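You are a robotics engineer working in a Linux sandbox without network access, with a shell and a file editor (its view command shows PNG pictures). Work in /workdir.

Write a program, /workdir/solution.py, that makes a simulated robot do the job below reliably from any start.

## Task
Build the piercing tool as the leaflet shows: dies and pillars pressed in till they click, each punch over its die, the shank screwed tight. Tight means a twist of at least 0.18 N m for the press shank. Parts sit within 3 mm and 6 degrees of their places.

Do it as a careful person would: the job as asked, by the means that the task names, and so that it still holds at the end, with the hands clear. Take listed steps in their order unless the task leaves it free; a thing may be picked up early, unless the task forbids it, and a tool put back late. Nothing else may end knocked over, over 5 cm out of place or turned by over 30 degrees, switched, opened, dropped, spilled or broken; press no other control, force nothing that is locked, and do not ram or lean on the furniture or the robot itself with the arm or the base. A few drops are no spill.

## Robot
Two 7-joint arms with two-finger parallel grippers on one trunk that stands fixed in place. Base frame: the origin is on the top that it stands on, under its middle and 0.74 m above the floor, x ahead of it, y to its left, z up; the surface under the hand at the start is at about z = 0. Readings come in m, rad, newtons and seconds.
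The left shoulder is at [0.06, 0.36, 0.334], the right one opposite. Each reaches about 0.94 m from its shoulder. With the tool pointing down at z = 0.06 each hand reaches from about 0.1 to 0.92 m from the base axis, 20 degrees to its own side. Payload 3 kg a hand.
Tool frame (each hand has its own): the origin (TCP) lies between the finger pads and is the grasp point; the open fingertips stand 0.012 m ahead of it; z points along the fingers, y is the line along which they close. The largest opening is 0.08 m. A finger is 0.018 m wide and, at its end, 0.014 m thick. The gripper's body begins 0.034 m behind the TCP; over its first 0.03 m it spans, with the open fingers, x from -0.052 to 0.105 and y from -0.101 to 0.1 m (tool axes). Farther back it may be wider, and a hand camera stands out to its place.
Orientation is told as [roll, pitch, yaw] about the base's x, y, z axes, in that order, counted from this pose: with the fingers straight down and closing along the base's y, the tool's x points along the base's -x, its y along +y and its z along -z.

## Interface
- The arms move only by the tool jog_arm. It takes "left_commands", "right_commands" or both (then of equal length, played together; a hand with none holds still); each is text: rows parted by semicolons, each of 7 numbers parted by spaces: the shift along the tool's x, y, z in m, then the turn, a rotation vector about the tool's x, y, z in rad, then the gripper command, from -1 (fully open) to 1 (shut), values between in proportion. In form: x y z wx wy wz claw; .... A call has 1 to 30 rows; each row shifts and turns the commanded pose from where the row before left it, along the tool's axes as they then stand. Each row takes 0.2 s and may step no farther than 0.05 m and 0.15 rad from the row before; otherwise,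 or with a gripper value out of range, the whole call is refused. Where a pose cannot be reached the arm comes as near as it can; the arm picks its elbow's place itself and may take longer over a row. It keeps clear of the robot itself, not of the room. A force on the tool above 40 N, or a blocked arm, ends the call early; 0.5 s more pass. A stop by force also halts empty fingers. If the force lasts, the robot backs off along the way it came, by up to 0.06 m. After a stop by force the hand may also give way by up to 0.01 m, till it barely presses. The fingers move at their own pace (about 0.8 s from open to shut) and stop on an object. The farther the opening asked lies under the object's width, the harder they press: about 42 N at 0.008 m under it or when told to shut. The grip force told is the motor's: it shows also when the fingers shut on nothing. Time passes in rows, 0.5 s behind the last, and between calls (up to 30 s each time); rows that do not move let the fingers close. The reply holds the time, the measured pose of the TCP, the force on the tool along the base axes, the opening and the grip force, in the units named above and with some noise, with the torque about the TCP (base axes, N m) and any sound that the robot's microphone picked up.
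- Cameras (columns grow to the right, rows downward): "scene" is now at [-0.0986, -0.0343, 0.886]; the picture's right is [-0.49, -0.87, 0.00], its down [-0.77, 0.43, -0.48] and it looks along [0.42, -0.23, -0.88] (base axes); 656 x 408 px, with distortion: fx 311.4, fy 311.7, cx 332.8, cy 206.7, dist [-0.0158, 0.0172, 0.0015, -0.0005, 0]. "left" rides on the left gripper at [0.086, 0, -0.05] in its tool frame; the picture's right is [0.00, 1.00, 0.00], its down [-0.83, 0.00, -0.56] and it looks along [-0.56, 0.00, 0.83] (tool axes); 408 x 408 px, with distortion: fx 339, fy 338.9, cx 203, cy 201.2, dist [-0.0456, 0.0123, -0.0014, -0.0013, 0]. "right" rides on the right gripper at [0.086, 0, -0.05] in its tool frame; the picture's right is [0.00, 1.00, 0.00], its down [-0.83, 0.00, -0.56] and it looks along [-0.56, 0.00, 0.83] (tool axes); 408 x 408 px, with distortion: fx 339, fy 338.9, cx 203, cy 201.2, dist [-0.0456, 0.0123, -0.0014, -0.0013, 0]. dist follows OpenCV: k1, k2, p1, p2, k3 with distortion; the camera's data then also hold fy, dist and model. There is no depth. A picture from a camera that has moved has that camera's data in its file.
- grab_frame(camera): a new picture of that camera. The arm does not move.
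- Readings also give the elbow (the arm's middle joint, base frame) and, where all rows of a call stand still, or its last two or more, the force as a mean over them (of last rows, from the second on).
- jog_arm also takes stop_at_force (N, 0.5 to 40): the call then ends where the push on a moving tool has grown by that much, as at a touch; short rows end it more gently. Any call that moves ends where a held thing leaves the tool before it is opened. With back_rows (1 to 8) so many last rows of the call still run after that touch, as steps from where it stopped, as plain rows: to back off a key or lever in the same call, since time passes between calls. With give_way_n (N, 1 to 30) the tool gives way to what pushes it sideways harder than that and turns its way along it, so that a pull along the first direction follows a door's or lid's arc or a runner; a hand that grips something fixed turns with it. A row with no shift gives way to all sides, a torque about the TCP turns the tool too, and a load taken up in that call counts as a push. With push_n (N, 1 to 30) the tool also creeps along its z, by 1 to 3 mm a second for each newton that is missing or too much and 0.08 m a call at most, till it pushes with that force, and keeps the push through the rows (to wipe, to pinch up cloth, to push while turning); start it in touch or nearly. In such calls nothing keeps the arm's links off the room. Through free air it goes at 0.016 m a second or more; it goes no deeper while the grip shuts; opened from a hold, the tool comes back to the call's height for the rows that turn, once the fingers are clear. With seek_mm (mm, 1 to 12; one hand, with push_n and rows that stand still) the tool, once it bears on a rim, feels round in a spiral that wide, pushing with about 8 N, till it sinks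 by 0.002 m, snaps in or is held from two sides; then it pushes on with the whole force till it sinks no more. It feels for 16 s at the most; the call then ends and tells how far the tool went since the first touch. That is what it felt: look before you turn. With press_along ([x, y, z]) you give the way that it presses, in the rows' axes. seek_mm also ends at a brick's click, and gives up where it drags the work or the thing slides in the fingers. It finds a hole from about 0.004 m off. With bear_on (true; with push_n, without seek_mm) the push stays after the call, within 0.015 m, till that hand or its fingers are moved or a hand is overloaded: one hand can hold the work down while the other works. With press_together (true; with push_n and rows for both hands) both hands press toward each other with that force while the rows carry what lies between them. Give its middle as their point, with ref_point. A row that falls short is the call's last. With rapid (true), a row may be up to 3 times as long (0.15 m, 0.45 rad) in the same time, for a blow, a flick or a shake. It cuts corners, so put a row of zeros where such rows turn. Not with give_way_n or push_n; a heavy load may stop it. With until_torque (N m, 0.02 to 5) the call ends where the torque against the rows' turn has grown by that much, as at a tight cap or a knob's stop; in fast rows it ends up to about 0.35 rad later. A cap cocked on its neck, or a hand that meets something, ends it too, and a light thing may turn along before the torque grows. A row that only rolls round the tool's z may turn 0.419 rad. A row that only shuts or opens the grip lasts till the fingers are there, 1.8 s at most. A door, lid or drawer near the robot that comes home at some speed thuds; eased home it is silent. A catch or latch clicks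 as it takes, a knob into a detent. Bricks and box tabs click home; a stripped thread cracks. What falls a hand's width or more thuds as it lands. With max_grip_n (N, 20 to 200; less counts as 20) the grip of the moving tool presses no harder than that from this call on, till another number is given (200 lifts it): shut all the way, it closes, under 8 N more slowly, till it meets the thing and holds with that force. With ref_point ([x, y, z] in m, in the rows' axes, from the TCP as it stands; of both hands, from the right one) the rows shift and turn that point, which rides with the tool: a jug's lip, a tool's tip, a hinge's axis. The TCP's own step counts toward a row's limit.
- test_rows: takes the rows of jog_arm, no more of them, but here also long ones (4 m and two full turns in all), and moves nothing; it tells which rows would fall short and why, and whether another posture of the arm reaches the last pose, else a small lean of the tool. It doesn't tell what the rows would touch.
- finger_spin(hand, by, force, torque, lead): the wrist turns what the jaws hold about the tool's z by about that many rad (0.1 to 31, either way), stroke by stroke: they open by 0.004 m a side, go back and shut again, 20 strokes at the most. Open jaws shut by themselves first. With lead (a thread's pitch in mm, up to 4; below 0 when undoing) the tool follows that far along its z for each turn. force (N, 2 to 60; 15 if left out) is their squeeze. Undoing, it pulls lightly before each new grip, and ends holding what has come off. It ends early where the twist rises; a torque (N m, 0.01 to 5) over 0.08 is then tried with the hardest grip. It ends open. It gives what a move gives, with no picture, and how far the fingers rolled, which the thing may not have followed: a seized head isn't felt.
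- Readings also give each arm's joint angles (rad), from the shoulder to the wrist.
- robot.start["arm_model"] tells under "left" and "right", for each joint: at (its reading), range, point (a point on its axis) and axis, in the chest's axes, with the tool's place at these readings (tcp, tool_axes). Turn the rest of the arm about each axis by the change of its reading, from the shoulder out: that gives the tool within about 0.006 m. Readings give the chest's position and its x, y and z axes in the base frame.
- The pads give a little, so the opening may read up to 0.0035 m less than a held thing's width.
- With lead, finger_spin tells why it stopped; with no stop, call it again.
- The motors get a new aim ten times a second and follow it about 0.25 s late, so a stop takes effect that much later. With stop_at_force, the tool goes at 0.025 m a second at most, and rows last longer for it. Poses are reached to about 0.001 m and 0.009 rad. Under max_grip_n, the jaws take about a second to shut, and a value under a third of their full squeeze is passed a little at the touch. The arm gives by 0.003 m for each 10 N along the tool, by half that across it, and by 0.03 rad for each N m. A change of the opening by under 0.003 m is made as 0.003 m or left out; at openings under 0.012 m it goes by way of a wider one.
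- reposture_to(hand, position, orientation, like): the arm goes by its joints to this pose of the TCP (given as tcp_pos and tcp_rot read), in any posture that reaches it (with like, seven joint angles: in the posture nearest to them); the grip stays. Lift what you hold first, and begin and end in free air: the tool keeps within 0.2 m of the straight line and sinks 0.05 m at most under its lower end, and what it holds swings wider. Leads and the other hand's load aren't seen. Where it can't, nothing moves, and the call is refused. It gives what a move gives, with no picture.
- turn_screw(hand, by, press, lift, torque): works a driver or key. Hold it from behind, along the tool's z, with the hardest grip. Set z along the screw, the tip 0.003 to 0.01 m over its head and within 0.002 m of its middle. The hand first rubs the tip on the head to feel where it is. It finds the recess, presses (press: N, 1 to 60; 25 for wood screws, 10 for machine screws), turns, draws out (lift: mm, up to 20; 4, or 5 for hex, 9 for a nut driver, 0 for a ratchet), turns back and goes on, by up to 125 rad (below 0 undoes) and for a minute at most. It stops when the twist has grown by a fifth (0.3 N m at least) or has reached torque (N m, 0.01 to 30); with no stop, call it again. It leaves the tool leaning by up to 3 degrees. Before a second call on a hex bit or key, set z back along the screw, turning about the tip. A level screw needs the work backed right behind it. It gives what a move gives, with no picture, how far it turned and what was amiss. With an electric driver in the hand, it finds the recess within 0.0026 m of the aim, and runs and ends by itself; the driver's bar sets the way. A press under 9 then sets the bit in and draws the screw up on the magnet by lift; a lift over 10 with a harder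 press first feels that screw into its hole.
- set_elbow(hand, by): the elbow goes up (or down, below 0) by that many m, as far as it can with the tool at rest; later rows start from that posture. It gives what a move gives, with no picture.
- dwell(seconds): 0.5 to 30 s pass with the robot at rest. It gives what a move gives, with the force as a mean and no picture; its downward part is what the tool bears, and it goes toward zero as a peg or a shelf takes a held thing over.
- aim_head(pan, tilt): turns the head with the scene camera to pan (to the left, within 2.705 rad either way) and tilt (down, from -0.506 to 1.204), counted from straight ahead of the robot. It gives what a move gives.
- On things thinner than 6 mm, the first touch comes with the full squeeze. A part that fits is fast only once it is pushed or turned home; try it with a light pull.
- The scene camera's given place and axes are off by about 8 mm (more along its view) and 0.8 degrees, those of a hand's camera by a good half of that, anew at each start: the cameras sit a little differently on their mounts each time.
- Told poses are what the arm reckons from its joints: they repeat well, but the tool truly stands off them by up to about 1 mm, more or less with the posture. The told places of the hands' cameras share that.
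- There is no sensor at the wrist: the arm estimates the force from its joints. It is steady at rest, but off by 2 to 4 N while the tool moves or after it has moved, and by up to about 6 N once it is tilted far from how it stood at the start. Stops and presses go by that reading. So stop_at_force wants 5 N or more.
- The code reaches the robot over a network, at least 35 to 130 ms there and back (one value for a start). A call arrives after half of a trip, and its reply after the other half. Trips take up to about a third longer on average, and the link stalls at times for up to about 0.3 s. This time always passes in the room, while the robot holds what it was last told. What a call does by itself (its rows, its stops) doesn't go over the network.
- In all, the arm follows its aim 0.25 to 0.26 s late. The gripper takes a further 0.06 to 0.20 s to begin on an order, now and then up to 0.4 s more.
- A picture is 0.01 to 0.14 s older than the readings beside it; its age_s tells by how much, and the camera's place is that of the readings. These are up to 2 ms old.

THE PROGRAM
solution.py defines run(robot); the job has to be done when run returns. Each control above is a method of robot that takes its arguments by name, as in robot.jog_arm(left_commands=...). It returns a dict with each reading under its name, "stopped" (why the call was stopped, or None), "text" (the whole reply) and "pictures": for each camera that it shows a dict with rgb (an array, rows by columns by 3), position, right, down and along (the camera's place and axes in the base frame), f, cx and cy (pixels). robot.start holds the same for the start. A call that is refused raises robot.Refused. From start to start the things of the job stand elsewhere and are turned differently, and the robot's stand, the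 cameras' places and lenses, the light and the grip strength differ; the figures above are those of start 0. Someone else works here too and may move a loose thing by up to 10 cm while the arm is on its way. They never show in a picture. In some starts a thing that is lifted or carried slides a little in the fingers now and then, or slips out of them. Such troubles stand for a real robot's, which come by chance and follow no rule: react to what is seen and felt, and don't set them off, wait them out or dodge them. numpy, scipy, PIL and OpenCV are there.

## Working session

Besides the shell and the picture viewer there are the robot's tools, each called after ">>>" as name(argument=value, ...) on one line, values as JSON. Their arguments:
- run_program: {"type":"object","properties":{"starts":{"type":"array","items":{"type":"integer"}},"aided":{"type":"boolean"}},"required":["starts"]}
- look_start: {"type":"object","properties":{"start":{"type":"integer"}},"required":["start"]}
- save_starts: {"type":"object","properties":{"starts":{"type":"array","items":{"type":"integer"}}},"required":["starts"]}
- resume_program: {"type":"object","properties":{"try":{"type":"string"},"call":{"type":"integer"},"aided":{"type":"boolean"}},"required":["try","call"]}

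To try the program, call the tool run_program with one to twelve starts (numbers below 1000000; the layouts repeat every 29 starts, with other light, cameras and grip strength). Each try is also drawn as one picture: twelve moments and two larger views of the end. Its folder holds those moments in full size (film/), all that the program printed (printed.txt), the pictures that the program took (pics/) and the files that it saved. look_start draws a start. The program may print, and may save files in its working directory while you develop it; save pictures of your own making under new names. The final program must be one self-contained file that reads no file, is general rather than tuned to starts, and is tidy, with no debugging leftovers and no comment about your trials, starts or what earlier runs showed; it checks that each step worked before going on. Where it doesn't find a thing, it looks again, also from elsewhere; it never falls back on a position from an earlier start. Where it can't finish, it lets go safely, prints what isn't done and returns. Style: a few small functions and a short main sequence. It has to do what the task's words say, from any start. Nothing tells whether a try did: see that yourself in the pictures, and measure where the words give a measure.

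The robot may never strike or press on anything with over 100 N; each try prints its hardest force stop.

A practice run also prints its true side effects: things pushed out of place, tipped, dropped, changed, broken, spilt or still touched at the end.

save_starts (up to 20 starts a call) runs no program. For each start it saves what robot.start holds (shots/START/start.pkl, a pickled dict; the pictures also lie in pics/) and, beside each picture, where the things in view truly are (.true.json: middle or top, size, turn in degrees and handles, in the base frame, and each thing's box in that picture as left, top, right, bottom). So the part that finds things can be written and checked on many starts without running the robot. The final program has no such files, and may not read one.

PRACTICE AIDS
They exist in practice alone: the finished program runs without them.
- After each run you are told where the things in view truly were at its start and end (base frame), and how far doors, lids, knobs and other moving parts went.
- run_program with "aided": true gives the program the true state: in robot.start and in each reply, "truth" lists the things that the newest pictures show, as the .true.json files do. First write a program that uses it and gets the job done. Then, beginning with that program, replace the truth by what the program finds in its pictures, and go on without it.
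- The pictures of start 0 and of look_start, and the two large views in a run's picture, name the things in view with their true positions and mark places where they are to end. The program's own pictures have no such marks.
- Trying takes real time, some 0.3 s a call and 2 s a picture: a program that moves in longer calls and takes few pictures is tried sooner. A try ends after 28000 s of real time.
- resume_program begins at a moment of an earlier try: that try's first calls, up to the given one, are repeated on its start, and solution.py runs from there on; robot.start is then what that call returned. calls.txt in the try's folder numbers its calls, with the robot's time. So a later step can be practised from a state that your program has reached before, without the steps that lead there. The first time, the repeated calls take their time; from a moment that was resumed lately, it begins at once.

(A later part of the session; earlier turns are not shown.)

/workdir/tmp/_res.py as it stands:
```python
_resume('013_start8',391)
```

```bash
cd /workdir; cat src/50*.py src/60*.py
```

```text
# ---------------------------------------------------------------- choosing grips

GRIPS = {  # the width between the pads, and the TCP's height over the foot (mm)
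    "large die": (24, 20), "small die": (18, 20), "pillar": (16, 84), "collar": (26, 14.5), "spring": (26, 23),
    "stripper": (40, 14), "punch plate": (8, 30), "large punch": (20, 63), "small punch": (16, 63), "shank": (25, 27)}
TURNS = np.arange(24) * np.pi / 12
SLANTS = (0, 0.25, -0.25, 0.5, -0.5, 0.75, 1)  # above 0, the camera's side of the hand is up


@dataclass(order=True)
class Reach:
    """A way for an arm to come straight down to a tool pose from a posture above it."""
    cost: float = np.inf
    arm: Arm = field(default=None, compare=False)
    tool: np.ndarray = field(default=None, compare=False)
    posture: np.ndarray = field(default=None, compare=False)


@dataclass(order=True)
class Carry:
    """A way to take a part, with the tool at grip in the part's frame, and to put it elsewhere."""
    cost: float = np.inf
    part: Thing = field(default=None, compare=False)
    grip: np.ndarray = field(default=None, compare=False)
    take: Reach = None
    put: Reach = None

    @property
    def goal(self):
        return self.put.tool @ inv(self.grip)


def above(tool, hang):
    """The pose over a tool pose at which something that hangs so far under the TCP can travel."""
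    return raised(tool, max(0.025, TRAVEL_FLOOR + 0.025 + hang - tool[2, 3]))


def crowding(arm, tools, things, opening, hang):
    """The cost of each tool pose for lack of room for the hand, the fingers and the camera's sight."""
    places, axes = tools[:, None, :3, 3] + np.outer([0, 0.015, 0.03], UP), tools[:, None, :3, :3]
    sight = np.c_[np.linspace(arm.camera[:3, 3], [0.025, 0, 0.6 * hang], 8), np.zeros(8)]
    hand, fingers, sight = (placed(balls, places, axes) for balls in (LINK_BALLS[6], finger_balls(opening), sight))
    return (3 * lack(np.minimum(gap_to_things(hand, things), lowest(hand)).min(1), 0.001, 0.012)
            + 3 * lack(gap_to_things(fingers, things).min(1), 0.001, 0.004)
            + (gap_to_things(sight, things)[:, 2] < 0.008))


def best_reach(rig, arm, options, things, opening, hang=0.015, limit=np.inf):
    """The cheapest of the options (cost, tool pose) under a limit. What was tried in vain costs more."""
    costs, tools = (np.array(column) for column in zip(*options))
    costs, best = costs + crowding(arm, tools, things, opening, hang), Reach()
    for tried in (reach.tool for reach in rig.tried if reach.arm is arm):
        costs += 4 * (norm((tools - tried)[:, :3] * [1, 1, 1, 20], axis=(1, 2)) < 0.7)
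    for i in np.argsort(costs):
        if costs[i] < min(best.cost - 0.1, limit):
            cost, posture = rig.stance(arm, [above(tools[i], hang), tools[i]])
            best = min(best, Reach(costs[i] + cost, arm, tools[i], posture))
    return best


def turned(pose, kind):
    """A pose, and for a round thing all those that look the same."""
    return [pose @ pose_of(axes=rot_z(turn)) for turn in (TURNS if SHAPES[kind].round else [0])]


def grips(kind, slants):
    """Costs and poses of the tool in the thing's frame."""
    for slant, turn in product(slants, {"stripper": TURNS[::12], "punch plate": TURNS[::2]}.get(kind, [0])):
        height = (GRIPS[kind][1] + 6 * abs(slant)) * MM
        yield 5 * abs(slant), pose_of(UP * height, rot_z(turn) @ rot_y(slant) @ DOWN)


def plan_carry(rig, part, goals, slants=SLANTS, limit=np.inf):
    """The best way, under a limit, to take a part to one of the goals (cost, pose)."""
    (width, hang), best = np.array(GRIPS[part.kind]) * MM, Carry()
    things = [thing for thing in rig.things if thing is not part]
    for (cost, grip), arm in product(grips(part.kind, slants), rig.arms):
        takes = [(cost, pose @ grip) for pose in turned(part.pose, part.kind)]
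        take = best_reach(rig, arm, takes, things, width + 0.014, hang, limit)
        if take.cost < limit:
            puts = [(extra, pose @ grip) for extra, goal in goals for pose in turned(goal, part.kind)]
            put = best_reach(rig, arm, puts, things, width + 0.008, hang, limit - take.cost)
            if take.cost + put.cost < limit:
                best = Carry(limit := take.cost + put.cost, part, grip, take, put)
    return best


def clearance(rig, part, pose):
    """How far a part at that pose would stand from everything else."""
    points = apply(pose, rims(part.kind)[::5, :3])
    return gap_to_things(np.c_[points, np.zeros(len(points))], rig.around(part))


def free_spots(rig, part):
    """Costs and poses for setting a part down in the open, near the shoe; the best first."""
    spots, places = [], np.mgrid[0.16:0.62:0.04, -0.52:0.53:0.04, :1].reshape(3, -1).T
    for place, turn in product(places, [0] if part.shape.round else TURNS[::3]):
        if 0.1 < (way := norm(place - rig.built[0].place)) < 0.35:
            pose = pose_of(place, rot_z(turn))
            spots.append((4 * lack(clearance(rig, part, pose), 0.015, 0.09) + 2 * way, pose))
    return [spot for spot in sorted(spots, key=lambda spot: spot[0]) if spot[0] < np.inf]


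def plan_relay(rig, part, goals, slants, limit):
    """The best way, under a limit, to take a part to a spot from which it can go on to one of the goals."""
    spots = []
    rig.things.remove(part)
    for cost, pose in free_spots(rig, part)[:40:2]:
        if len(spots) < 4 and (onward := plan_carry(rig, Thing(part.kind, pose), goals, slants, limit).cost) < np.inf:
            spots.append((cost + onward, pose))
    rig.things.append(part)
    return plan_carry(rig, part, spots, SLANTS, limit) if spots else Carry()


def plan_touch(rig, part, opening=0):
    """The best reach for setting the fingertips on the middle of a part's top."""
    top = apply(part.pose, UP * part.shape.height)
    options = [(8 * abs(slant), pose_of(top, rot_z(turn) @ rot_y(slant) @ DOWN)
                @ pose_of((0.006 * np.sign(slant), 0, -0.012))) for turn in TURNS for slant in SLANTS]
    things = [thing for thing in rig.things if thing is not part]
    reach = min((best_reach(rig, arm, options, things, opening) for arm in rig.arms),
                key=lambda reach: reach.cost + (2 * norm(reach.arm.pose[:3, 3] - top) if reach.arm else 0))
    if reach.arm is None:
        raise Trouble(f"no hand reaches the top of the {part.kind}")
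    return reach


def plan_drag(rig, part, reach):
    """The shift that takes a plate, under the fingertips, to where it is best gripped."""
    def cost(shift):
        twin, tool = Thing(part.kind, pose_of(shift) @ part.pose), pose_of(shift) @ reach.tool
        gap = min(clearance(rig, part, pose_of(shift * share) @ part.pose) for share in (0.4, 0.7, 1))
        hand = crowding(reach.arm, np.array([tool]), things, 0, 0.015)[0]
        if gap < 0.008 or hand + rig.stance(reach.arm, [reach.tool, tool])[0] == np.inf:
            return np.inf
        takes = [(cost, twin.pose @ grip) for cost, grip in grips(part.kind, SLANTS)]
        take = min(best_reach(rig, arm, takes, things, twin.shape.width + 0.014) for arm in rig.arms)
        base = min(norm((arm.shoulder - twin.place)[:2]) for arm in rig.arms)
        return hand + lack(gap, 0.008, 0.04) + min(take.cost, 20) - 20 * base

    things = [thing for thing in rig.things if thing is not part]
    shifts = [rot_z(turn)[:, 0] * length for turn in TURNS for length in (0.05, 0.1)]
    costs = [cost(shift) for shift in shifts]
    if min(costs) == np.inf:
        raise Trouble(f"the {part.kind} is hemmed in")
    return shifts[np.argmin(costs)]


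# ---------------------------------------------------------------- looking about

KIT = {"shoe": 1, "holder": 1, "large die": 1, "small die": 1, "pillar": 2, "collar": 2, "stripper": 1, "spring": 2,
       "punch plate": 1, "large punch": 1, "small punch": 1, "shank": 1}
LOOKOUTS = [(0.33, 0.5), (0.62, 0.45), (0.55, 0.15), (0.33, 0.22), (0.12, 0.14), (0.3, -0.05)]  # the left arm's


def look_down(rig, arm, places, height=0.48):
    """Views straight down on those of the places that the arm can get over."""
    views = []
    for x, y in places:
        poses = [pose_of((x, y, height), rot_z(turn) @ DOWN) @ inv(arm.camera) for turn in TURNS[::2]]
        cost, posture = min((rig.stance(arm, [pose]) for pose in poses), key=lambda stance: stance[0])
        if cost < np.inf:
            with suppress(Trouble):
                rig.go(arm, posture)
                views.append(rig.look(arm))
    return views


def look_everywhere(rig, offset=(0, 0)):
    return [view for arm in rig.arms
            for view in look_down(rig, arm, (LOOKOUTS + np.array(offset)) * [1, np.sign(arm.shoulder[1])])]


def missing(rig):
    known = [thing.kind for thing in rig.things] + [arm.load.kind for arm in rig.arms if arm.load]
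    return [kind for kind, count in KIT.items() if known.count(kind) < count]


def take_stock(rig, views):
    """Adds those of the missing things that the views show."""
    for thing in find(views, [kind for kind in missing(rig) if kind != "pillar"], rig.around()):
        if thing.kind in missing(rig):
            rig.things.append(thing)
    for holder in (thing for thing in rig.things if thing.kind == "holder"):
        for x, _ in holder.shape.holes[:2]:
            pillar = Thing("pillar", holder.pose @ pose_of((x * MM, 0, 0.005)))
            vacant = all(norm(thing.place - pillar.place) > 0.01 for thing in rig.things)
            if vacant and "pillar" in missing(rig) and support(views, [pillar], rig.around()) > 0.2:
                rig.things.append(pillar)


def survey(rig):
    """Raises both hands, then finds the leaflet, the cameras' errors and the kit."""
    for arm in rig.arms:
        rig.lift(arm, 0.4)
    for arm in sorted(rig.arms, key=lambda arm: -abs(arm.pose[1, 3])):
        rig.park(arm, np.array([0.4, 0, 0]))
    views = look_everywhere(rig)
    rig.frame += find_leaflet(views)
    calibrate(views, find(views, ["shoe", "punch plate", "holder"], rig.frame), rig.frame)
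    take_stock(rig, views)
    if missing(rig):
        take_stock(rig, views + look_everywhere(rig, (0.06, 0.07)))
    rig.floor, rig.built = TRAVEL_FLOOR, [thing for thing in rig.things if thing.kind == "shoe"]


def look_round(rig, arm, near):
    """Ever more views: first over a place, then round it, then everywhere."""
    for offsets in ([(0, 0)], [(0.1, 0), (-0.05, 0.1), (-0.05, -0.1)]):
        for each in (arm, rig.other(arm)):
            yield look_down(rig, each, near[:2] + np.array(offsets), 0.4)
    yield look_everywhere(rig)


def search(rig, arm, kind, near):
    """Looks for a lost part till it is found."""
    views = []
    for more in look_round(rig, arm, near):
        views += more
        take_stock(rig, views)
        if kind not in missing(rig):
            return
    raise Trouble(f"the {kind} is nowhere to be seen")


def follow_tool(rig, arm, hiding):
    """Finds the growing tool again after it has been moved."""
    host, others = rig.host, rig.around(*rig.built) + hiding
    for view in (view for views in look_round(rig, arm, host.place) for view in views):
        fits = []
        for guess in [host, *guesses(view, host.kind, host.place[2])]:
            if norm(guess.place - host.place) < 0.15 and guess.pose[:3, 0] @ host.pose[:3, 0] > 0:
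                twins = [Thing(each.kind, guess.pose @ inv(host.pose) @ each.pose) for each in rig.built]
                fits.append((spot(view, Body(twins), others + twins), twins))
        seen, twins = max(fits, key=lambda fit: fit[0])
        if seen > 0.4:
            for each, twin in zip(rig.built, twins):
                each.pose = twin.pose
            return


def tune_camera(rig, arm):
    """Finds a camera's place on its hand closely, by turning the hand over a plate."""
    def spin(plate):
        cost, postures, other = -0.3 * (plate.kind == "shoe"), [], rig.other(arm)
        for height, rolls in ((0.24, (1.3, -0.8, -2.9)), (0.15, (-2.9, -0.8, 1.3))):
            stances = [rig.stance(arm, [pose_of(plate.place * [1, 1, 0] + UP * height, rot_z(turn) @ DOWN)])
                       for turn in TURNS[::6]]
            extra, posture = min(stances, key=lambda stance: stance[0])
            if extra == np.inf:
                return np.inf, plate, []
            cost, postures = cost + extra, postures + [np.r_[posture[:6], roll] for roll in rolls]
        room = arm.room(np.array(postures), rig.frame, np.vstack(other.balls(other.parked(plate.place))))
        return cost + lack(room.min(), 0.02, 0.06), plate, postures

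    cost, plate, postures = min((spin(thing) for thing in rig.things if thing not in rig.built[1:]
                                 and not thing.shape.round), key=lambda choice: choice[0])
    views = []
    for posture in postures if cost < np.inf else []:
        with suppress(Trouble):
            rig.go(arm, posture)
            views.append(rig.look(arm))
    if len(views) > 2:
        calibrate(views, [plate], rig.around())
        arm.tuned = True
```

```bash
cd /workdir; cat src/70*.py src/80*.py; cat dev/trace.py; cat dev/build.sh dev/tr.sh dev/res.sh
```

```text
# ---------------------------------------------------------------- handling parts

STIFFNESS = 3300  # the arm's, in N/m along the tool; twice that across it
TIGHT = 0.26  # N m, safely over the 0.18 asked for
SEEN = 0.25  # the support at which a thing counts as being there


def recheck(rig, arm, thing, play=0.005):
    """Brings a loose thing's place up to date; if it has gone, it is searched for."""
    body = Body([thing], [play, play, 0, 0, 0, 0 if thing.shape.round else 8 * play])
    if spot(rig.look(arm), body, rig.around()) < SEEN:
        rig.things.remove(thing)
        rig.lift(arm, 0.16)
        search(rig, arm, thing.kind, thing.place)
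        raise Trouble(f"the {thing.kind} is not where it was")


def take(rig, carry):
    """Grips a part and lifts it."""
    arm, part, (width, hang) = carry.take.arm, carry.part, np.array(GRIPS[carry.part.kind]) * MM
    grip = inv(part.pose) @ carry.take.tool
    rig.approach(carry.take, width + 0.014)
    hover = arm.aim[2, 3]
    recheck(rig, arm, part)
    rig.slide(arm, raised(part.pose @ grip, part.shape.height - hang + 0.024), 0.012)
    recheck(rig, arm, part, 0.002)
    if rig.slide(arm, part.pose @ grip, 0.005, stop_at_force=10):
        rig.grip(arm, 0)
    if abs(arm.opening - width) > 0.004:
        rig.grip(arm, width + 0.014)
        rig.lift(arm, hover)
        raise Trouble(f"the fingers missed the {part.kind}")
    rig.things.remove(part)
    arm.load = Thing(part.kind, inv(arm.pose) @ part.pose)
    arm.load.pose[1, 3] = 0
    rig.slide(arm, raised(arm.aim, 0.024), 0.005)
    rig.lift(arm, hover)
    check_hold(arm)


def check_hold(arm):
    if arm.load and arm.opening < 0.004:
        kind, arm.load = arm.load.kind, None
        raise Trouble(f"the {kind} slipped out")


def see_load(arm, view):
    """The held part as the view shows it: as it was gripped, unless it has plainly slid, or turned about the pads."""
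    def fitted(slide, turn):
        part = Thing(arm.load.kind, view.tool @ arm.load.pose)
        play = [slide, 0.0003, slide, 0.004, turn, 0.02 * (not part.shape.round)]
        return spot(view, Body([part], play, view.tool)), part

    (seen, part), slid = fitted(0.0004, 0.006), max(fitted(0.003, 0.08), fitted(0.008, 0.4), key=lambda fit: fit[0])
    if slid[0] > seen + 0.1:
        seen, part = slid
        arm.load.pose = inv(view.tool) @ part.pose
    if seen < SEEN:
        raise Trouble(f"the {part.kind} can't be made out in the fingers")
    return part


def see_host(rig, arm, view, hiding):
    """The pose of the shoe or the plate that takes a part, as this view tells it."""
    body = Body(rig.built if rig.host.kind == "shoe" else [rig.host], [0.004, 0.004, 0.0005, 0, 0, 0.024])
    if spot(view, body, rig.around() + hiding) < SEEN:
        body.move(np.zeros(6))
        follow_tool(rig, arm, [])
        raise Trouble(f"the {rig.host.kind} is not where it was")
    pose = rig.host.pose
    body.move(body.shift * [1, 1, 0, 0, 0, 1])
    return pose


def height_off(rig, arm, part):
    """How far over its pose in the tool a part shows; endless if it does not show there."""
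    view, twin = rig.look(arm), Thing(part.kind, part.pose)
    body, others = Body([twin], [0.0007, 0.0007, 0.008, 0, 0, 0]), rig.around(part)
    return body.shift[2] if spot(view, body, others) > SEEN and body.shift[2] > -0.003 else np.inf


def line_up(rig, arm, goal, height):
    """Brings the held part by eye to a height over a goal (in the host's frame); returns the tool's pose for the goal."""
    for _ in range(4):
        view = rig.look(arm)
        check_hold(arm)
        part = see_load(arm, view)
        tool = see_host(rig, arm, view, [part]) @ goal @ inv(part.pose) @ view.tool
        if abs(raised(tool, height) - view.tool).max() < 0.01 and norm((tool - view.tool)[:2, 3]) < 0.002:
            break
        rig.slide(arm, raised(tool, height), 0.005, stop_at_force=10)
    return tool


def lower(rig, arm, tool):
    """Lowers the tool to a pose; tells how far over it the tool stays.

    A part that catches is twisted to and fro under a light push, which lets it slip down a chamfer.
    """
    last, tare = np.inf, arm.force
    while (left := arm.pose[2, 3] - tool[2, 3]) < last - 0.0003 and left > 0.0015:
        last = left
        if not rig.slide(arm, tool, 0.001, stop_at_force=8):
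            place, axes = arm.aim[:3, 3] - UP * 0.002, arm.aim[:3, :3]
            for twist in np.array([1, -1, 0]) * (0.1 if arm.load.shape.round else 0.01):
                rig.slide(arm, pose_of(place, rot_z(twist) @ axes), stop_at_force=20)
            led = pose_of((arm.force - tare) * [1, 1, 0] / STIFFNESS / 2)
            rig.slide(arm, led @ arm.aim, stop_at_force=20)
            tool = led @ tool
    return left


def insert(rig, arm, goal, depth):
    """Lowers the held part to a goal (in the host's frame), the last depth of the way in its guide."""
    for aside in np.array([(0, 0), (0, 0), (1, 0), (-1, 0), (2, 0), (-2, 0), (0, 1.2), (0, -1.2)]) * MM:
        tool = line_up(rig, arm, goal, depth + 0.018)
        tool = pose_of(tool[:3, :2] @ aside) @ tool
        rig.slide(arm, raised(tool, depth + 0.003), 0.004, stop_at_force=10)
        if lower(rig, arm, tool) < max(depth - 0.006, 0.002):
            return
        rig.slide(arm, raised(arm.aim, tool[2, 3] + depth + 0.018 - arm.aim[2, 3]), 0.003)
    raise Trouble(f"the {arm.load.kind} won't go in")


def let_go(rig, arm):
    """Opens the fingers a little and raises the hand; returns the part."""
    part = Thing(arm.load.kind, arm.pose @ arm.load.pose)
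    rig.grip(arm, GRIPS[part.kind][0] * MM + 0.008)
    arm.load = None
    rig.things.append(part)
    rig.slide(arm, raised(arm.aim, 0.02), 0.005)
    rig.lift(arm, max(0.145, arm.aim[2, 3] + 0.02))
    return part


def set_down(rig, reach, goal):
    """Stands the held part on the top."""
    arm = reach.arm
    rig.approach(reach, 0)
    view = rig.look(arm)
    check_hold(arm)
    with suppress(Trouble):
        see_load(arm, view)
    tool = goal @ inv(arm.load.pose)
    if rig.slide(arm, raised(tool, 0.006), 0.005, stop_at_force=8):
        rig.slide(arm, raised(tool, -0.0005), 0.001, stop_at_force=6)
    let_go(rig, arm).pose = goal


def clear_up(rig):
    """Raises the hands, and puts aside what they still hold."""
    for arm in rig.arms:
        rig.lift(arm, TRAVEL_FLOOR + 0.025 + (GRIPS[arm.load.kind][1] * MM if arm.load else 0.01))
        with suppress(Trouble):
            check_hold(arm)
        if part := arm.load:
            width, hang = np.array(GRIPS[part.kind]) * MM
            options = [(cost, pose @ inv(part.pose)) for cost, spot in free_spots(rig, part)[:30]
                       for pose in turned(spot, part.kind)]
            reach = best_reach(rig, arm, options, rig.things, width + 0.008, hang)
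            if reach.arm is None:
                raise Trouble(f"there is nowhere to put the {part.kind}")
            set_down(rig, reach, reach.tool @ part.pose)


def touch(rig, arm, tool):
    """Sets the fingertips on what lies at a tool pose; tells whether something does."""
    return not rig.slide(arm, raised(tool, -0.004), 0.001, stop_at_force=6) and arm.pose[2, 3] < tool[2, 3] + 0.008


def drag(rig, part):
    """Draws a plate that no hand can grip into the open, under the fingertips."""
    reach = plan_touch(rig, part)
    arm, shift, tip = reach.arm, pose_of(plan_drag(rig, part, reach)), inv(part.pose) @ reach.tool
    rig.approach(reach, 0)
    recheck(rig, arm, part)
    rig.slide(arm, raised(part.pose @ tip, 0.01), 0.012)
    if touch(rig, arm, part.pose @ tip):
        start = raised(arm.aim, -0.002)
        rig.slide(arm, start, stop_at_force=20)
        rig.slide(arm, shift @ start, 0.004, stop_at_force=20)
        part.pose = pose_of((arm.aim - start)[:3, 3] * [1, 1, 0]) @ part.pose
    rig.lift(arm, 0.14)


def press(rig, part, most):
    """Presses straight down on a part with the fingertips, step by step harder; tells whether it clicked."""
    opening = 0.019 if part.kind in ("collar", "spring") else 0
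    reach = plan_touch(rig, part, opening)
    rig.approach(reach, opening)
    arm, hover, clicks = reach.arm, reach.arm.aim[2, 3], rig.clicks
    rig.slide(arm, raised(reach.tool, 0.014), 0.012)
    tare = arm.force
    for force in np.unique(np.minimum([10, 18, 26, 33, 36, np.inf], most)) if touch(rig, arm, reach.tool) else []:
        shift = (arm.force - tare - UP * force) / STIFFNESS * [0.8, 0.8, 1]
        if rig.jog(arm, [np.r_[shift @ arm.aim[:3, :3], 0, 0, 0]]) or rig.clicks > clicks:
            break
    arm.aim = arm.pose
    rig.lift(arm, hover)
    return rig.clicks > clicks


def screw_tight(rig, arm):
    """Spins the shank down, and on till the twist has twice risen to the torque that makes it tight."""
    risen = 0
    for _ in range(12):
        why = rig.call("finger_spin", hand=arm.name, by=31, force=30, torque=TIGHT, lead=1.25)
        arm.aim, arm.claw = arm.pose, 0
        risen = risen + 1 if "rose to the torque" in str(why) else 0
        if risen == 2:
            return
    raise Trouble("the shank did not get tight")


def withdraw(rig):
    """Puts down what is still held and raises both hands."""
    with suppress(Trouble):
        clear_up(rig)
    for arm in rig.arms:
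        with suppress(Trouble):
            rig.park(arm, np.array([0.4, 0, 0]))


# ---------------------------------------------------------------- the job

@dataclass
class Step:
    """A part, its place along the shoe, and its foot's height as it meets its guide, is let go, and is home (mm)."""
    kind: str
    x: float
    mouth: float
    release: float
    seat: float
    fixing: str = ""


STEPS = [Step("large die", -16, 20, 14, 9, "press"), Step("small die", 16, 20, 14, 9, "press"),
         Step("pillar", -52, 20, 7, 4, "press"), Step("pillar", 52, 20, 7, 4, "press"),
         Step("collar", -52, 98, 53, 20), Step("collar", 52, 98, 53, 20),
         Step("stripper", 0, 98, 40, 32),
         Step("spring", -52, 98, 44, 42), Step("spring", 52, 98, 44, 42),
         Step("punch plate", 0, 98, 71, 70),
         Step("large punch", -16, 86, 37, 34), Step("small punch", 16, 86, 37, 34),
         Step("shank", 0, 106, 100.5, 96, "screw")]


def place_for(rig, step, height):
    """The pose of the step's part with its foot at a height (mm)."""
    host = rig.host.pose
    return host @ pose_of((step.x * MM, 0, height * MM - host[2, 3]))


def plan_step(rig, step):
    """The next carry for a step, and whether it ends in the part's place or only at a better spot."""
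    parts = [thing for thing in rig.things if thing.kind == step.kind and thing not in rig.built]
    goals = [(0.04 * extra, place_for(rig, step, step.release + extra)) for extra in range(0, 1 if step.fixing else 21, 5)]
    slants = [0] if step.fixing == "screw" else SLANTS
    best = direct = min(plan_carry(rig, part, goals, slants) for part in parts)
    for part in parts if direct.cost > 8 else []:
        best = min(best, plan_relay(rig, part, goals, slants, best.cost - 1))
    return best, best is direct


def bring(rig, step):
    """Lowers the step's part into its place or, if no hand can do that, moves it to where one can."""
    carry, final = plan_step(rig, step)
    if carry.part is None:
        if step.kind != "stripper":
            raise Trouble(f"no hand can bring the {step.kind} to its place")
        return drag(rig, next(thing for thing in rig.things if thing.kind == step.kind))
    arm, within = carry.take.arm, inv(rig.host.pose) @ carry.goal
    if final and not arm.tuned:
        tune_camera(rig, arm)
    take(rig, carry)
    if not final:
        return set_down(rig, carry.put, carry.goal)
    rig.approach(carry.put, 0)
    insert(rig, arm, within, step.mouth * MM - carry.goal[2, 3])
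    if step.fixing == "screw":
        screw_tight(rig, arm)
    part = let_go(rig, arm)
    part.pose = place_for(rig, step, step.seat)
    rig.built.append(part)


def recover(rig, step):
    """Looks for the step's missing part: in its place, where it may have slid by itself, then all round."""
    part = Thing(step.kind, place_for(rig, step, step.seat))
    arm = rig.nearest(part.place)
    if norm((arm.pose[:3, 3] - part.place)[:2]) < 0.02 and height_off(rig, arm, part) < np.inf:
        rig.things.append(part)
        rig.built.append(part)
    else:
        search(rig, arm, step.kind, arm.pose[:3, 3])


def secure(rig, step, part, attempt):
    """Sees to it that a part that was put in is home."""
    if step.fixing == "press" and press(rig, part, min(55 + 10 * attempt, 85)):
        return
    arm = rig.nearest(part.place)
    off = height_off(rig, arm, part)
    if off == np.inf:
        rig.built.remove(part)
        rig.things.remove(part)
    elif off > 0.0025 and not step.fixing:
        press(rig, Thing(part.kind, raised(part.pose, off)), 15)
    if off > 0.0025 or step.fixing == "press":
        raise Trouble(f"the {part.kind} is not home")


def fit(rig, step):
    """Builds in the step's part, taking up the work wherever a mishap has left it."""
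    count, rig.tried = len(rig.built), []
    for attempt in range(10):
        try:
            clear_up(rig)
            if step.kind in missing(rig):
                recover(rig, step)
            if len(rig.built) == count:
                bring(rig, step)
            if len(rig.built) > count:
                return secure(rig, step, rig.built[-1], attempt)
        except Trouble as trouble:
            print(f"{step.kind}: {trouble}")
    raise Trouble(f"the {step.kind} could not be built in")


def run(robot):
    rig, left = Rig(robot), list(STEPS)
    try:
        survey(rig)
        while left:
            fit(rig, left[0])
            left.pop(0)
    except Trouble as trouble:
        print(f"Stopped, since {trouble}. Not done: {', '.join(step.kind for step in left)}")
    withdraw(rig)


# ---- development trace (not part of the final program)
import pickle as _pickle, time as _time, re as _re, traceback as _tb
np.set_printoptions(suppress=True,linewidth=200)
_LOG=[];_RIG=[]
_OUT=open('trace.txt','w');_print=print
def print(*a,**k):
    _print(*a,file=_OUT,flush=True)
def _wrap(owner,name,after=None,before=None):
    f=owner[name] if isinstance(owner,dict) else getattr(owner,name)
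    def g(*a,**k):
        if before: before(*a,**k)
        r=f(*a,**k)
        if after: after(r,*a,**k)
        return r
    if isinstance(owner,dict): owner[name]=g
    else: setattr(owner,name,g)
_N=[0]
def _call(r,rig,control,**k):
    _N[0]+=1;rep=rig.reply
    if control=='dwell' and not rep.get('heard'): return
    arm=rig.arms[k.get('hand','left' if 'left_commands' in k else 'right')=='right']
    extra={q:v for q,v in rep.items() if not any(q.startswith(p) for p in('left','right','chest','head','text','time','truth','pictures','stops so','stopped in')) and v is not None}
    if 'stopped' in extra: extra['stopped']=_re.sub(r'; the commanded pose.*','',extra['stopped']).replace('the force on the tool changed by as much as was asked','force')
    if control=='reposture_to' and abs(arm.joints-k['like']).max()>.15: extra['OFF']=(arm.joints.round(2).tolist(),np.round(k['like'],2).tolist())
    foot=' foot %s'%((arm.pose@arm.load.pose)[:3,3]*1e3).round(1) if arm.load else ''
    print('    #%d %s %s t%.0f'%(_N[0],control[:3],arm.name[0],rep['time']),(arm.pose[:3,3]*1e3).round(1),'F',arm.force,'w%.1f'%(arm.opening*1e3)+foot,'sl%.2f'%arm.slack(arm.joints),extra or '')
_wrap(Rig,'call',_call)
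def _look(rig,arm):
    rig.call('dwell',seconds=.5);r=rig.robot.grab_frame(camera=arm.name);_N[0]+=1;v=View(r['pictures'][arm.name],arm);v.n=len(_LOG);p=dict(r['pictures'][arm.name])
    p['rgb']=cv2.imencode('.png',np.asarray(p['rgb'],np.uint8))[1]
    _LOG.append(dict(call=_N[0],h=arm.name,pic=p,tool=arm.pose.copy(),camera=arm.camera,opening=arm.opening,mount=arm.mount.copy(),truth=r.get('truth'),things=[(t.kind,t.pose.copy()) for t in rig.things],frame=[(t.kind,t.pose.copy()) for t in rig.frame],built=[rig.things.index(t) for t in rig.built if t in rig.things],load=arm.load and (arm.load.kind,arm.load.pose.copy()),spots=[]))
    return v
Rig.look=_look
def _spot(r,view,body,others=()):
    if _Q[0]: return
    print('   spot v%d'%view.n,body.things[0].kind,'%.2f'%r,(body.shift*1e3).round(1));_LOG[view.n]['spots']+=[(t.kind,t.pose.copy()) for t in body.things]
_Q=[0];_G=globals()
_wrap(_G,'spot',_spot)
def _cal(r,views,things,others):
    _Q[0]=0;print('  cal',[t.kind for t in things],{id(v.mount):(v.mount*1e3).round(1) for v in views}.values(),np.round([support([v],things[:1]) for v in views],2))
_wrap(_G,'calibrate',_cal,lambda *a:_Q.__setitem__(0,1))
_wrap(_G,'find',lambda r,*a:print('  find',[(t.kind,round(float(getattr(t,'score',0)),2),(t.place*1e3).round().tolist(),round(float(np.degrees(np.arccos(np.clip(t.pose[2,2],-1,1)))))) for t in r]))
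_wrap(_G,'take_stock',lambda r,rig,v:print('  missing',missing(rig)))
_wrap(_G,'fit',None,lambda rig,step,*a:print('==',step.kind,step.x,'call',_N[0],'cpu%.0f'%_time.process_time()))
_wrap(_G,'take',None,lambda rig,c:print('  take',c.take.arm.name,c.part.kind,(c.part.place*1e3).round(1),'slant %.2f'%np.arcsin(c.take.tool[2,0]),'cost %.1f+%.1f'%(c.take.cost,c.put.cost)))
for _n in('set_down','drag','press','recover','search','follow_tool','withdraw'): _wrap(_G,_n,None,lambda *a,n=_n:print('  >>',n,'#%d'%_N[0]))
_wrap(_G,'height_off',lambda r,*a:print('  seated %.1f'%(r*1e3)))
def _state(rig):
    return dict(arms=[{**vars(a),'load':a.load and (a.load.kind,a.load.pose)} for a in rig.arms],things=[(t.kind,t.pose) for t in rig.things],frame=[(t.kind,t.pose) for t in rig.frame],built=[rig.things.index(t) for t in rig.built if t in rig.things],rest={k:v for k,v in vars(rig).items() if k not in('arms','things','frame','built','robot','reply','tried')},last=_LAST[:])
_STATES={};_LAST=[]
def _keep(key): _STATES[key]=_pickle.dumps(_state(_RIG[0]))
_wrap(Rig,'call',None,lambda rig,control,**k:_LAST.__setitem__(slice(None),[control,k]))
_wrap(Rig,'travel',None,lambda rig,arm,goal:setattr(rig,'dbg_goal',(arm.name,goal)))
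_wrap(_G,'fit',None,lambda rig,*a:_N[0] in _STATES or _keep(_N[0]))
_wrap(Rig,'__init__',lambda r,rig,robot:_RIG.append(rig))
_init=Trouble.__init__
Trouble.__init__=lambda s,*a:(print('!! #%d'%_N[0],*a),_keep('T%d'%_N[0]),_init(s,*a))[2]
def _restore(rig,st):
    rig.things=[Thing(*t) for t in st['things']];rig.frame=[Thing(*t) for t in st['frame']];rig.built=[rig.things[i] for i in st['built']];vars(rig).update(st['rest']);rig.arms=[];rig.tried=[]
    for d in st['arms']:
        a=Arm.__new__(Arm);vars(a).update(d);a.load=a.load and Thing(*a.load);rig.arms.append(a)
def _resume(folder,call):
    st=_pickle.loads(_pickle.load(open(f'/workdir/runs/{folder}/states.pkl','rb'))[call]);_N[0]=int(str(call).strip('T'))
    def init(rig,robot):
        rig.robot,rig.reply=robot,robot.start;_restore(rig,st);_RIG.append(rig)
    Rig.__init__=init;_G['survey']=lambda rig:None;del STEPS[:len(st['built'])-1]
_run=run
def run(robot):
    try: _run(robot)
    except Exception: print(_tb.format_exc());raise
    finally: _pickle.dump(_LOG,open('log.pkl','wb'));_pickle.dump(_STATES,open('states.pkl','wb'));print('end cpu%.0f'%_time.process_time());_OUT.close()
#!/bin/sh
cd /workdir; cat src/*.py > dev/lib.py; cat dev/lib.py "$@" > solution.py; python3 -c "import ast;ast.parse(open('solution.py').read())"
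#!/bin/sh
# brief trace: tr.sh run [from-pattern]
grep -E "^==|^!!|take|stopped|heard|OFF|seated|Error|missing \[.+\]|spot" /workdir/runs/$1/trace.txt | awk -v p="${2:-.}" '$0~p{f=1} f' | sed -e 's/  */ /g' -e "s/stopped in row [0-9]* ([a-z]* hand): //" -e 's/ -\?0\. / 0 /g' -e 's/ -\?0\. / 0 /g' | cut -c1-150
#!/bin/sh
# res.sh FOLDER CALL [extra.py]: build a solution that resumes from a saved state
cd /workdir; echo "_resume('$1',$2)" > tmp/_res.py; sh dev/build.sh dev/trace.py tmp/_res.py $3
```

```bash
cd /workdir; sh dev/build.sh dev/trace.py
```

```text
(no output)
```

>>> run_program(starts=[6,12,25,27], aided=true)

```text
start 6: the program ran to its end; ended at 696 s after 394 calls; force stops 0; side effects: none; picture: runs/019_start6/film.png
truly, at the start (base frame, m): die shoe middle [0.332, -0.233, 0.01], turned -45.0 degrees; stripper collar middle [0.402, -0.417, 0.006], turned 154.0 degrees; blue die spring middle [0.592, -0.473, 0.014], turned 12.0 degrees; stripper collar middle [0.388, -0.334, 0.006], turned 104.0 degrees; blue die spring middle [0.29, -0.388, 0.014], turned -97.0 degrees; large piercing punch middle [0.235, -0.237, 0.031], turned -158.0 degrees; small piercing punch middle [0.313, -0.108, 0.031], turned -51.0 degrees; black stripper plate middle [0.163, -0.281, 0.005], turned -21.0 degrees; orange punch plate middle [0.452, -0.194, 0.018], turned 161.0 degrees; guide pillar middle [0.142, 0.03, 0.052], turned -21.0 degrees; guide pillar middle [0.191, 0.011, 0.052], turned -21.0 degrees; large die button middle [0.474, -0.351, 0.01], turned -58.0 degrees; small die button middle [0.152, -0.101, 0.01], turned 59.0 degrees; press shank middle [0.03, -0.191, 0.018], turned -45.0 degrees; piercing tool leaflet middle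 [0.625, -0.096, 0.133], turned -44.0 degrees; reducer leaflet middle [0.605, 0.323, 0.133], turned 135.0 degrees
truly, at the end (base frame, m): die shoe middle [0.332, -0.233, 0.01], turned -45.0 degrees; stripper collar middle [0.402, -0.417, 0.006], turned 154.0 degrees; blue die spring middle [0.592, -0.473, 0.014], turned 12.0 degrees; stripper collar middle [0.388, -0.334, 0.006], turned 104.0 degrees; blue die spring middle [0.29, -0.388, 0.014], turned -97.0 degrees; large piercing punch middle [0.235, -0.237, 0.031], turned -158.0 degrees; small piercing punch middle [0.313, -0.108, 0.031], turned -51.0 degrees; black stripper plate middle [0.163, -0.281, 0.005], turned -21.0 degrees; orange punch plate middle [0.452, -0.194, 0.018], turned 161.0 degrees; guide pillar middle [0.142, 0.03, 0.052], turned -21.0 degrees; guide pillar middle [0.281, -0.204, 0.028], turned 130.0 degrees; large die button middle [0.321, -0.222, 0.019], turned -162.0 degrees; small die button middle [0.344, -0.245, 0.019], turned -135.0 degrees; press shank middle [0.03, -0.191, 0.018], turned -45.0 degrees

start 12: the program ran to its end; ended at 2316 s after 1441 calls; force stops 0; side effects: none; picture: runs/019_start12/film.png
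truly, at the start (base frame, m): die shoe middle [0.354, -0.264, 0.01], turned -48.0 degrees; stripper collar middle [0.334, -0.37, 0.006], turned 57.0 degrees; blue die spring middle [0.541, -0.43, 0.014], turned -67.0 degrees; stripper collar middle [0.367, -0.496, 0.006], turned 149.0 degrees; blue die spring middle [0.482, -0.133, 0.014], turned -156.0 degrees; large piercing punch middle [0.066, -0.208, 0.031], turned -137.0 degrees; small piercing punch middle [0.371, -0.131, 0.031], turned -27.0 degrees; black stripper plate middle [0.246, -0.409, 0.005], turned -73.0 degrees; orange punch plate middle [0.535, -0.284, 0.018], turned 145.0 degrees; guide pillar middle [0.119, -0.044, 0.052], turned -54.0 degrees; guide pillar middle [0.15, -0.086, 0.052], turned -54.0 degrees; large die button middle [0.213, 0.138, 0.01], turned 159.0 degrees; small die button middle [0.282, -0.119, 0.01], turned 26.0 degrees; press shank middle [0.146, -0.273, 0.018], turned -96.0 degrees; piercing tool leaflet middle [0.591, -0.022, 0.133], turned -45.0 degrees
truly, at the end (base frame, m): die shoe middle [0.354, -0.264, 0.01], turned -48.0 degrees; blue die spring middle [0.319, -0.225, 0.056], turned 141.0 degrees; large piercing punch middle [0.343, -0.252, 0.065], turned 145.0 degrees; small piercing punch middle [0.392, -0.232, 0.021], turned 94.0 degrees; black stripper plate middle [0.354, -0.264, 0.037], turned -48.0 degrees; orange punch plate middle [0.353, -0.264, 0.088], turned -48.0 degrees; guide pillar middle [0.388, -0.303, 0.051], turned 101.0 degrees; guide pillar middle [0.319, -0.225, 0.051], turned -49.0 degrees; press shank middle [0.146, -0.273, 0.018], turned -96.0 degrees

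start 25: the program ran to its end; ended at 582 s after 361 calls; force stops 0; side effects: none; picture: runs/019_start25/film.png
truly, at the start (base frame, m): die shoe middle [0.244, -0.389, 0.01], turned -151.0 degrees; stripper collar middle [0.402, -0.427, 0.006], turned 116.0 degrees; blue die spring middle [0.23, -0.274, 0.014], turned -145.0 degrees; stripper collar middle [0.302, -0.542, 0.006], turned 68.0 degrees; blue die spring middle [0.56, -0.269, 0.014], turned -39.0 degrees; large piercing punch middle [0.429, -0.259, 0.031], turned 131.0 degrees; small piercing punch middle [0.35, -0.111, 0.031], turned 92.0 degrees; black stripper plate middle [0.37, -0.312, 0.005], turned -52.0 degrees; orange punch plate middle [0.575, -0.414, 0.018], turned -17.0 degrees; guide pillar middle [0.037, -0.103, 0.052], turned -8.0 degrees; guide pillar middle [0.088, -0.11, 0.052], turned -8.0 degrees; large die button middle [0.263, 0.075, 0.01], turned 76.0 degrees; small die button middle [0.184, 0.111, 0.01], turned -93.0 degrees; press shank middle [0.318, -0.177, 0.018], turned -4.0 degrees; piercing tool leaflet middle [0.605, -0.079, 0.133], turned -44.0 degrees; reducer leaflet middle [0.605, 0.323, 0.133], turned 135.0 degrees
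truly, at the end (base frame, m): die shoe middle [0.243, -0.39, 0.01], turned -151.0 degrees; stripper collar middle [0.402, -0.427, 0.006], turned 116.0 degrees; blue die spring middle [0.23, -0.274, 0.014], turned -145.0 degrees; stripper collar middle [0.302, -0.542, 0.006], turned 68.0 degrees; blue die spring middle [0.56, -0.269, 0.014], turned -39.0 degrees; large piercing punch middle [0.429, -0.259, 0.031], turned 131.0 degrees; small piercing punch middle [0.35, -0.111, 0.031], turned 92.0 degrees; black stripper plate middle [0.37, -0.312, 0.005], turned -52.0 degrees; orange punch plate middle [0.575, -0.414, 0.018], turned -17.0 degrees; guide pillar middle [0.037, -0.103, 0.052], turned -8.0 degrees; guide pillar middle [0.088, -0.11, 0.052], turned -8.0 degrees; large die button middle [0.257, -0.382, 0.019], turned -99.0 degrees; small die button middle [0.229, -0.398, 0.02], turned -124.0 degrees; press shank middle [0.318, -0.177, 0.018], turned -4.0 degrees

start 27: the program ran to its end; ended at 1167 s after 621 calls; force stops 2, the hardest at 40 N; side effects: none; picture: runs/019_start27/film.png
truly, at the start (base frame, m): die shoe middle [0.344, -0.27, 0.01], turned -45.0 degrees; stripper collar middle [0.574, -0.315, 0.006], turned -173.0 degrees; blue die spring middle [0.233, -0.284, 0.014], turned -49.0 degrees; stripper collar middle [0.457, -0.314, 0.006], turned -19.0 degrees; blue die spring middle [0.451, -0.109, 0.014], turned 45.0 degrees; large piercing punch middle [0.407, -0.143, 0.031], turned 108.0 degrees; small piercing punch middle [0.077, 0.079, 0.031], turned -137.0 degrees; black stripper plate middle [0.459, -0.497, 0.005], turned 31.0 degrees; orange punch plate middle [0.378, -0.438, 0.018], turned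 -144.0 degrees; guide pillar middle [0.123, -0.091, 0.052], turned -57.0 degrees; guide pillar middle [0.151, -0.135, 0.052], turned -57.0 degrees; large die button middle [0.326, -0.08, 0.01], turned -19.0 degrees; small die button middle [0.448, -0.242, 0.01], turned -103.0 degrees; press shank middle [0.257, -0.391, 0.018], turned -81.0 degrees; piercing tool leaflet middle [0.616, -0.062, 0.133], turned -50.0 degrees; reducer leaflet middle [0.605, 0.323, 0.133], turned 135.0 degrees
truly, at the end (base frame, m): die shoe middle [0.344, -0.27, 0.01], turned -46.0 degrees; small piercing punch middle [0.355, -0.282, 0.065], turned 127.0 degrees; black stripper plate middle [0.344, -0.271, 0.037], turned -45.0 degrees; orange punch plate middle [0.344, -0.27, 0.088], turned -45.0 degrees; guide pillar middle [0.38, -0.307, 0.051], turned -165.0 degrees; guide pillar middle [0.307, -0.233, 0.051], turned 105.0 degrees; press shank middle [0.344, -0.27, 0.114], turned -176.0 degrees
```

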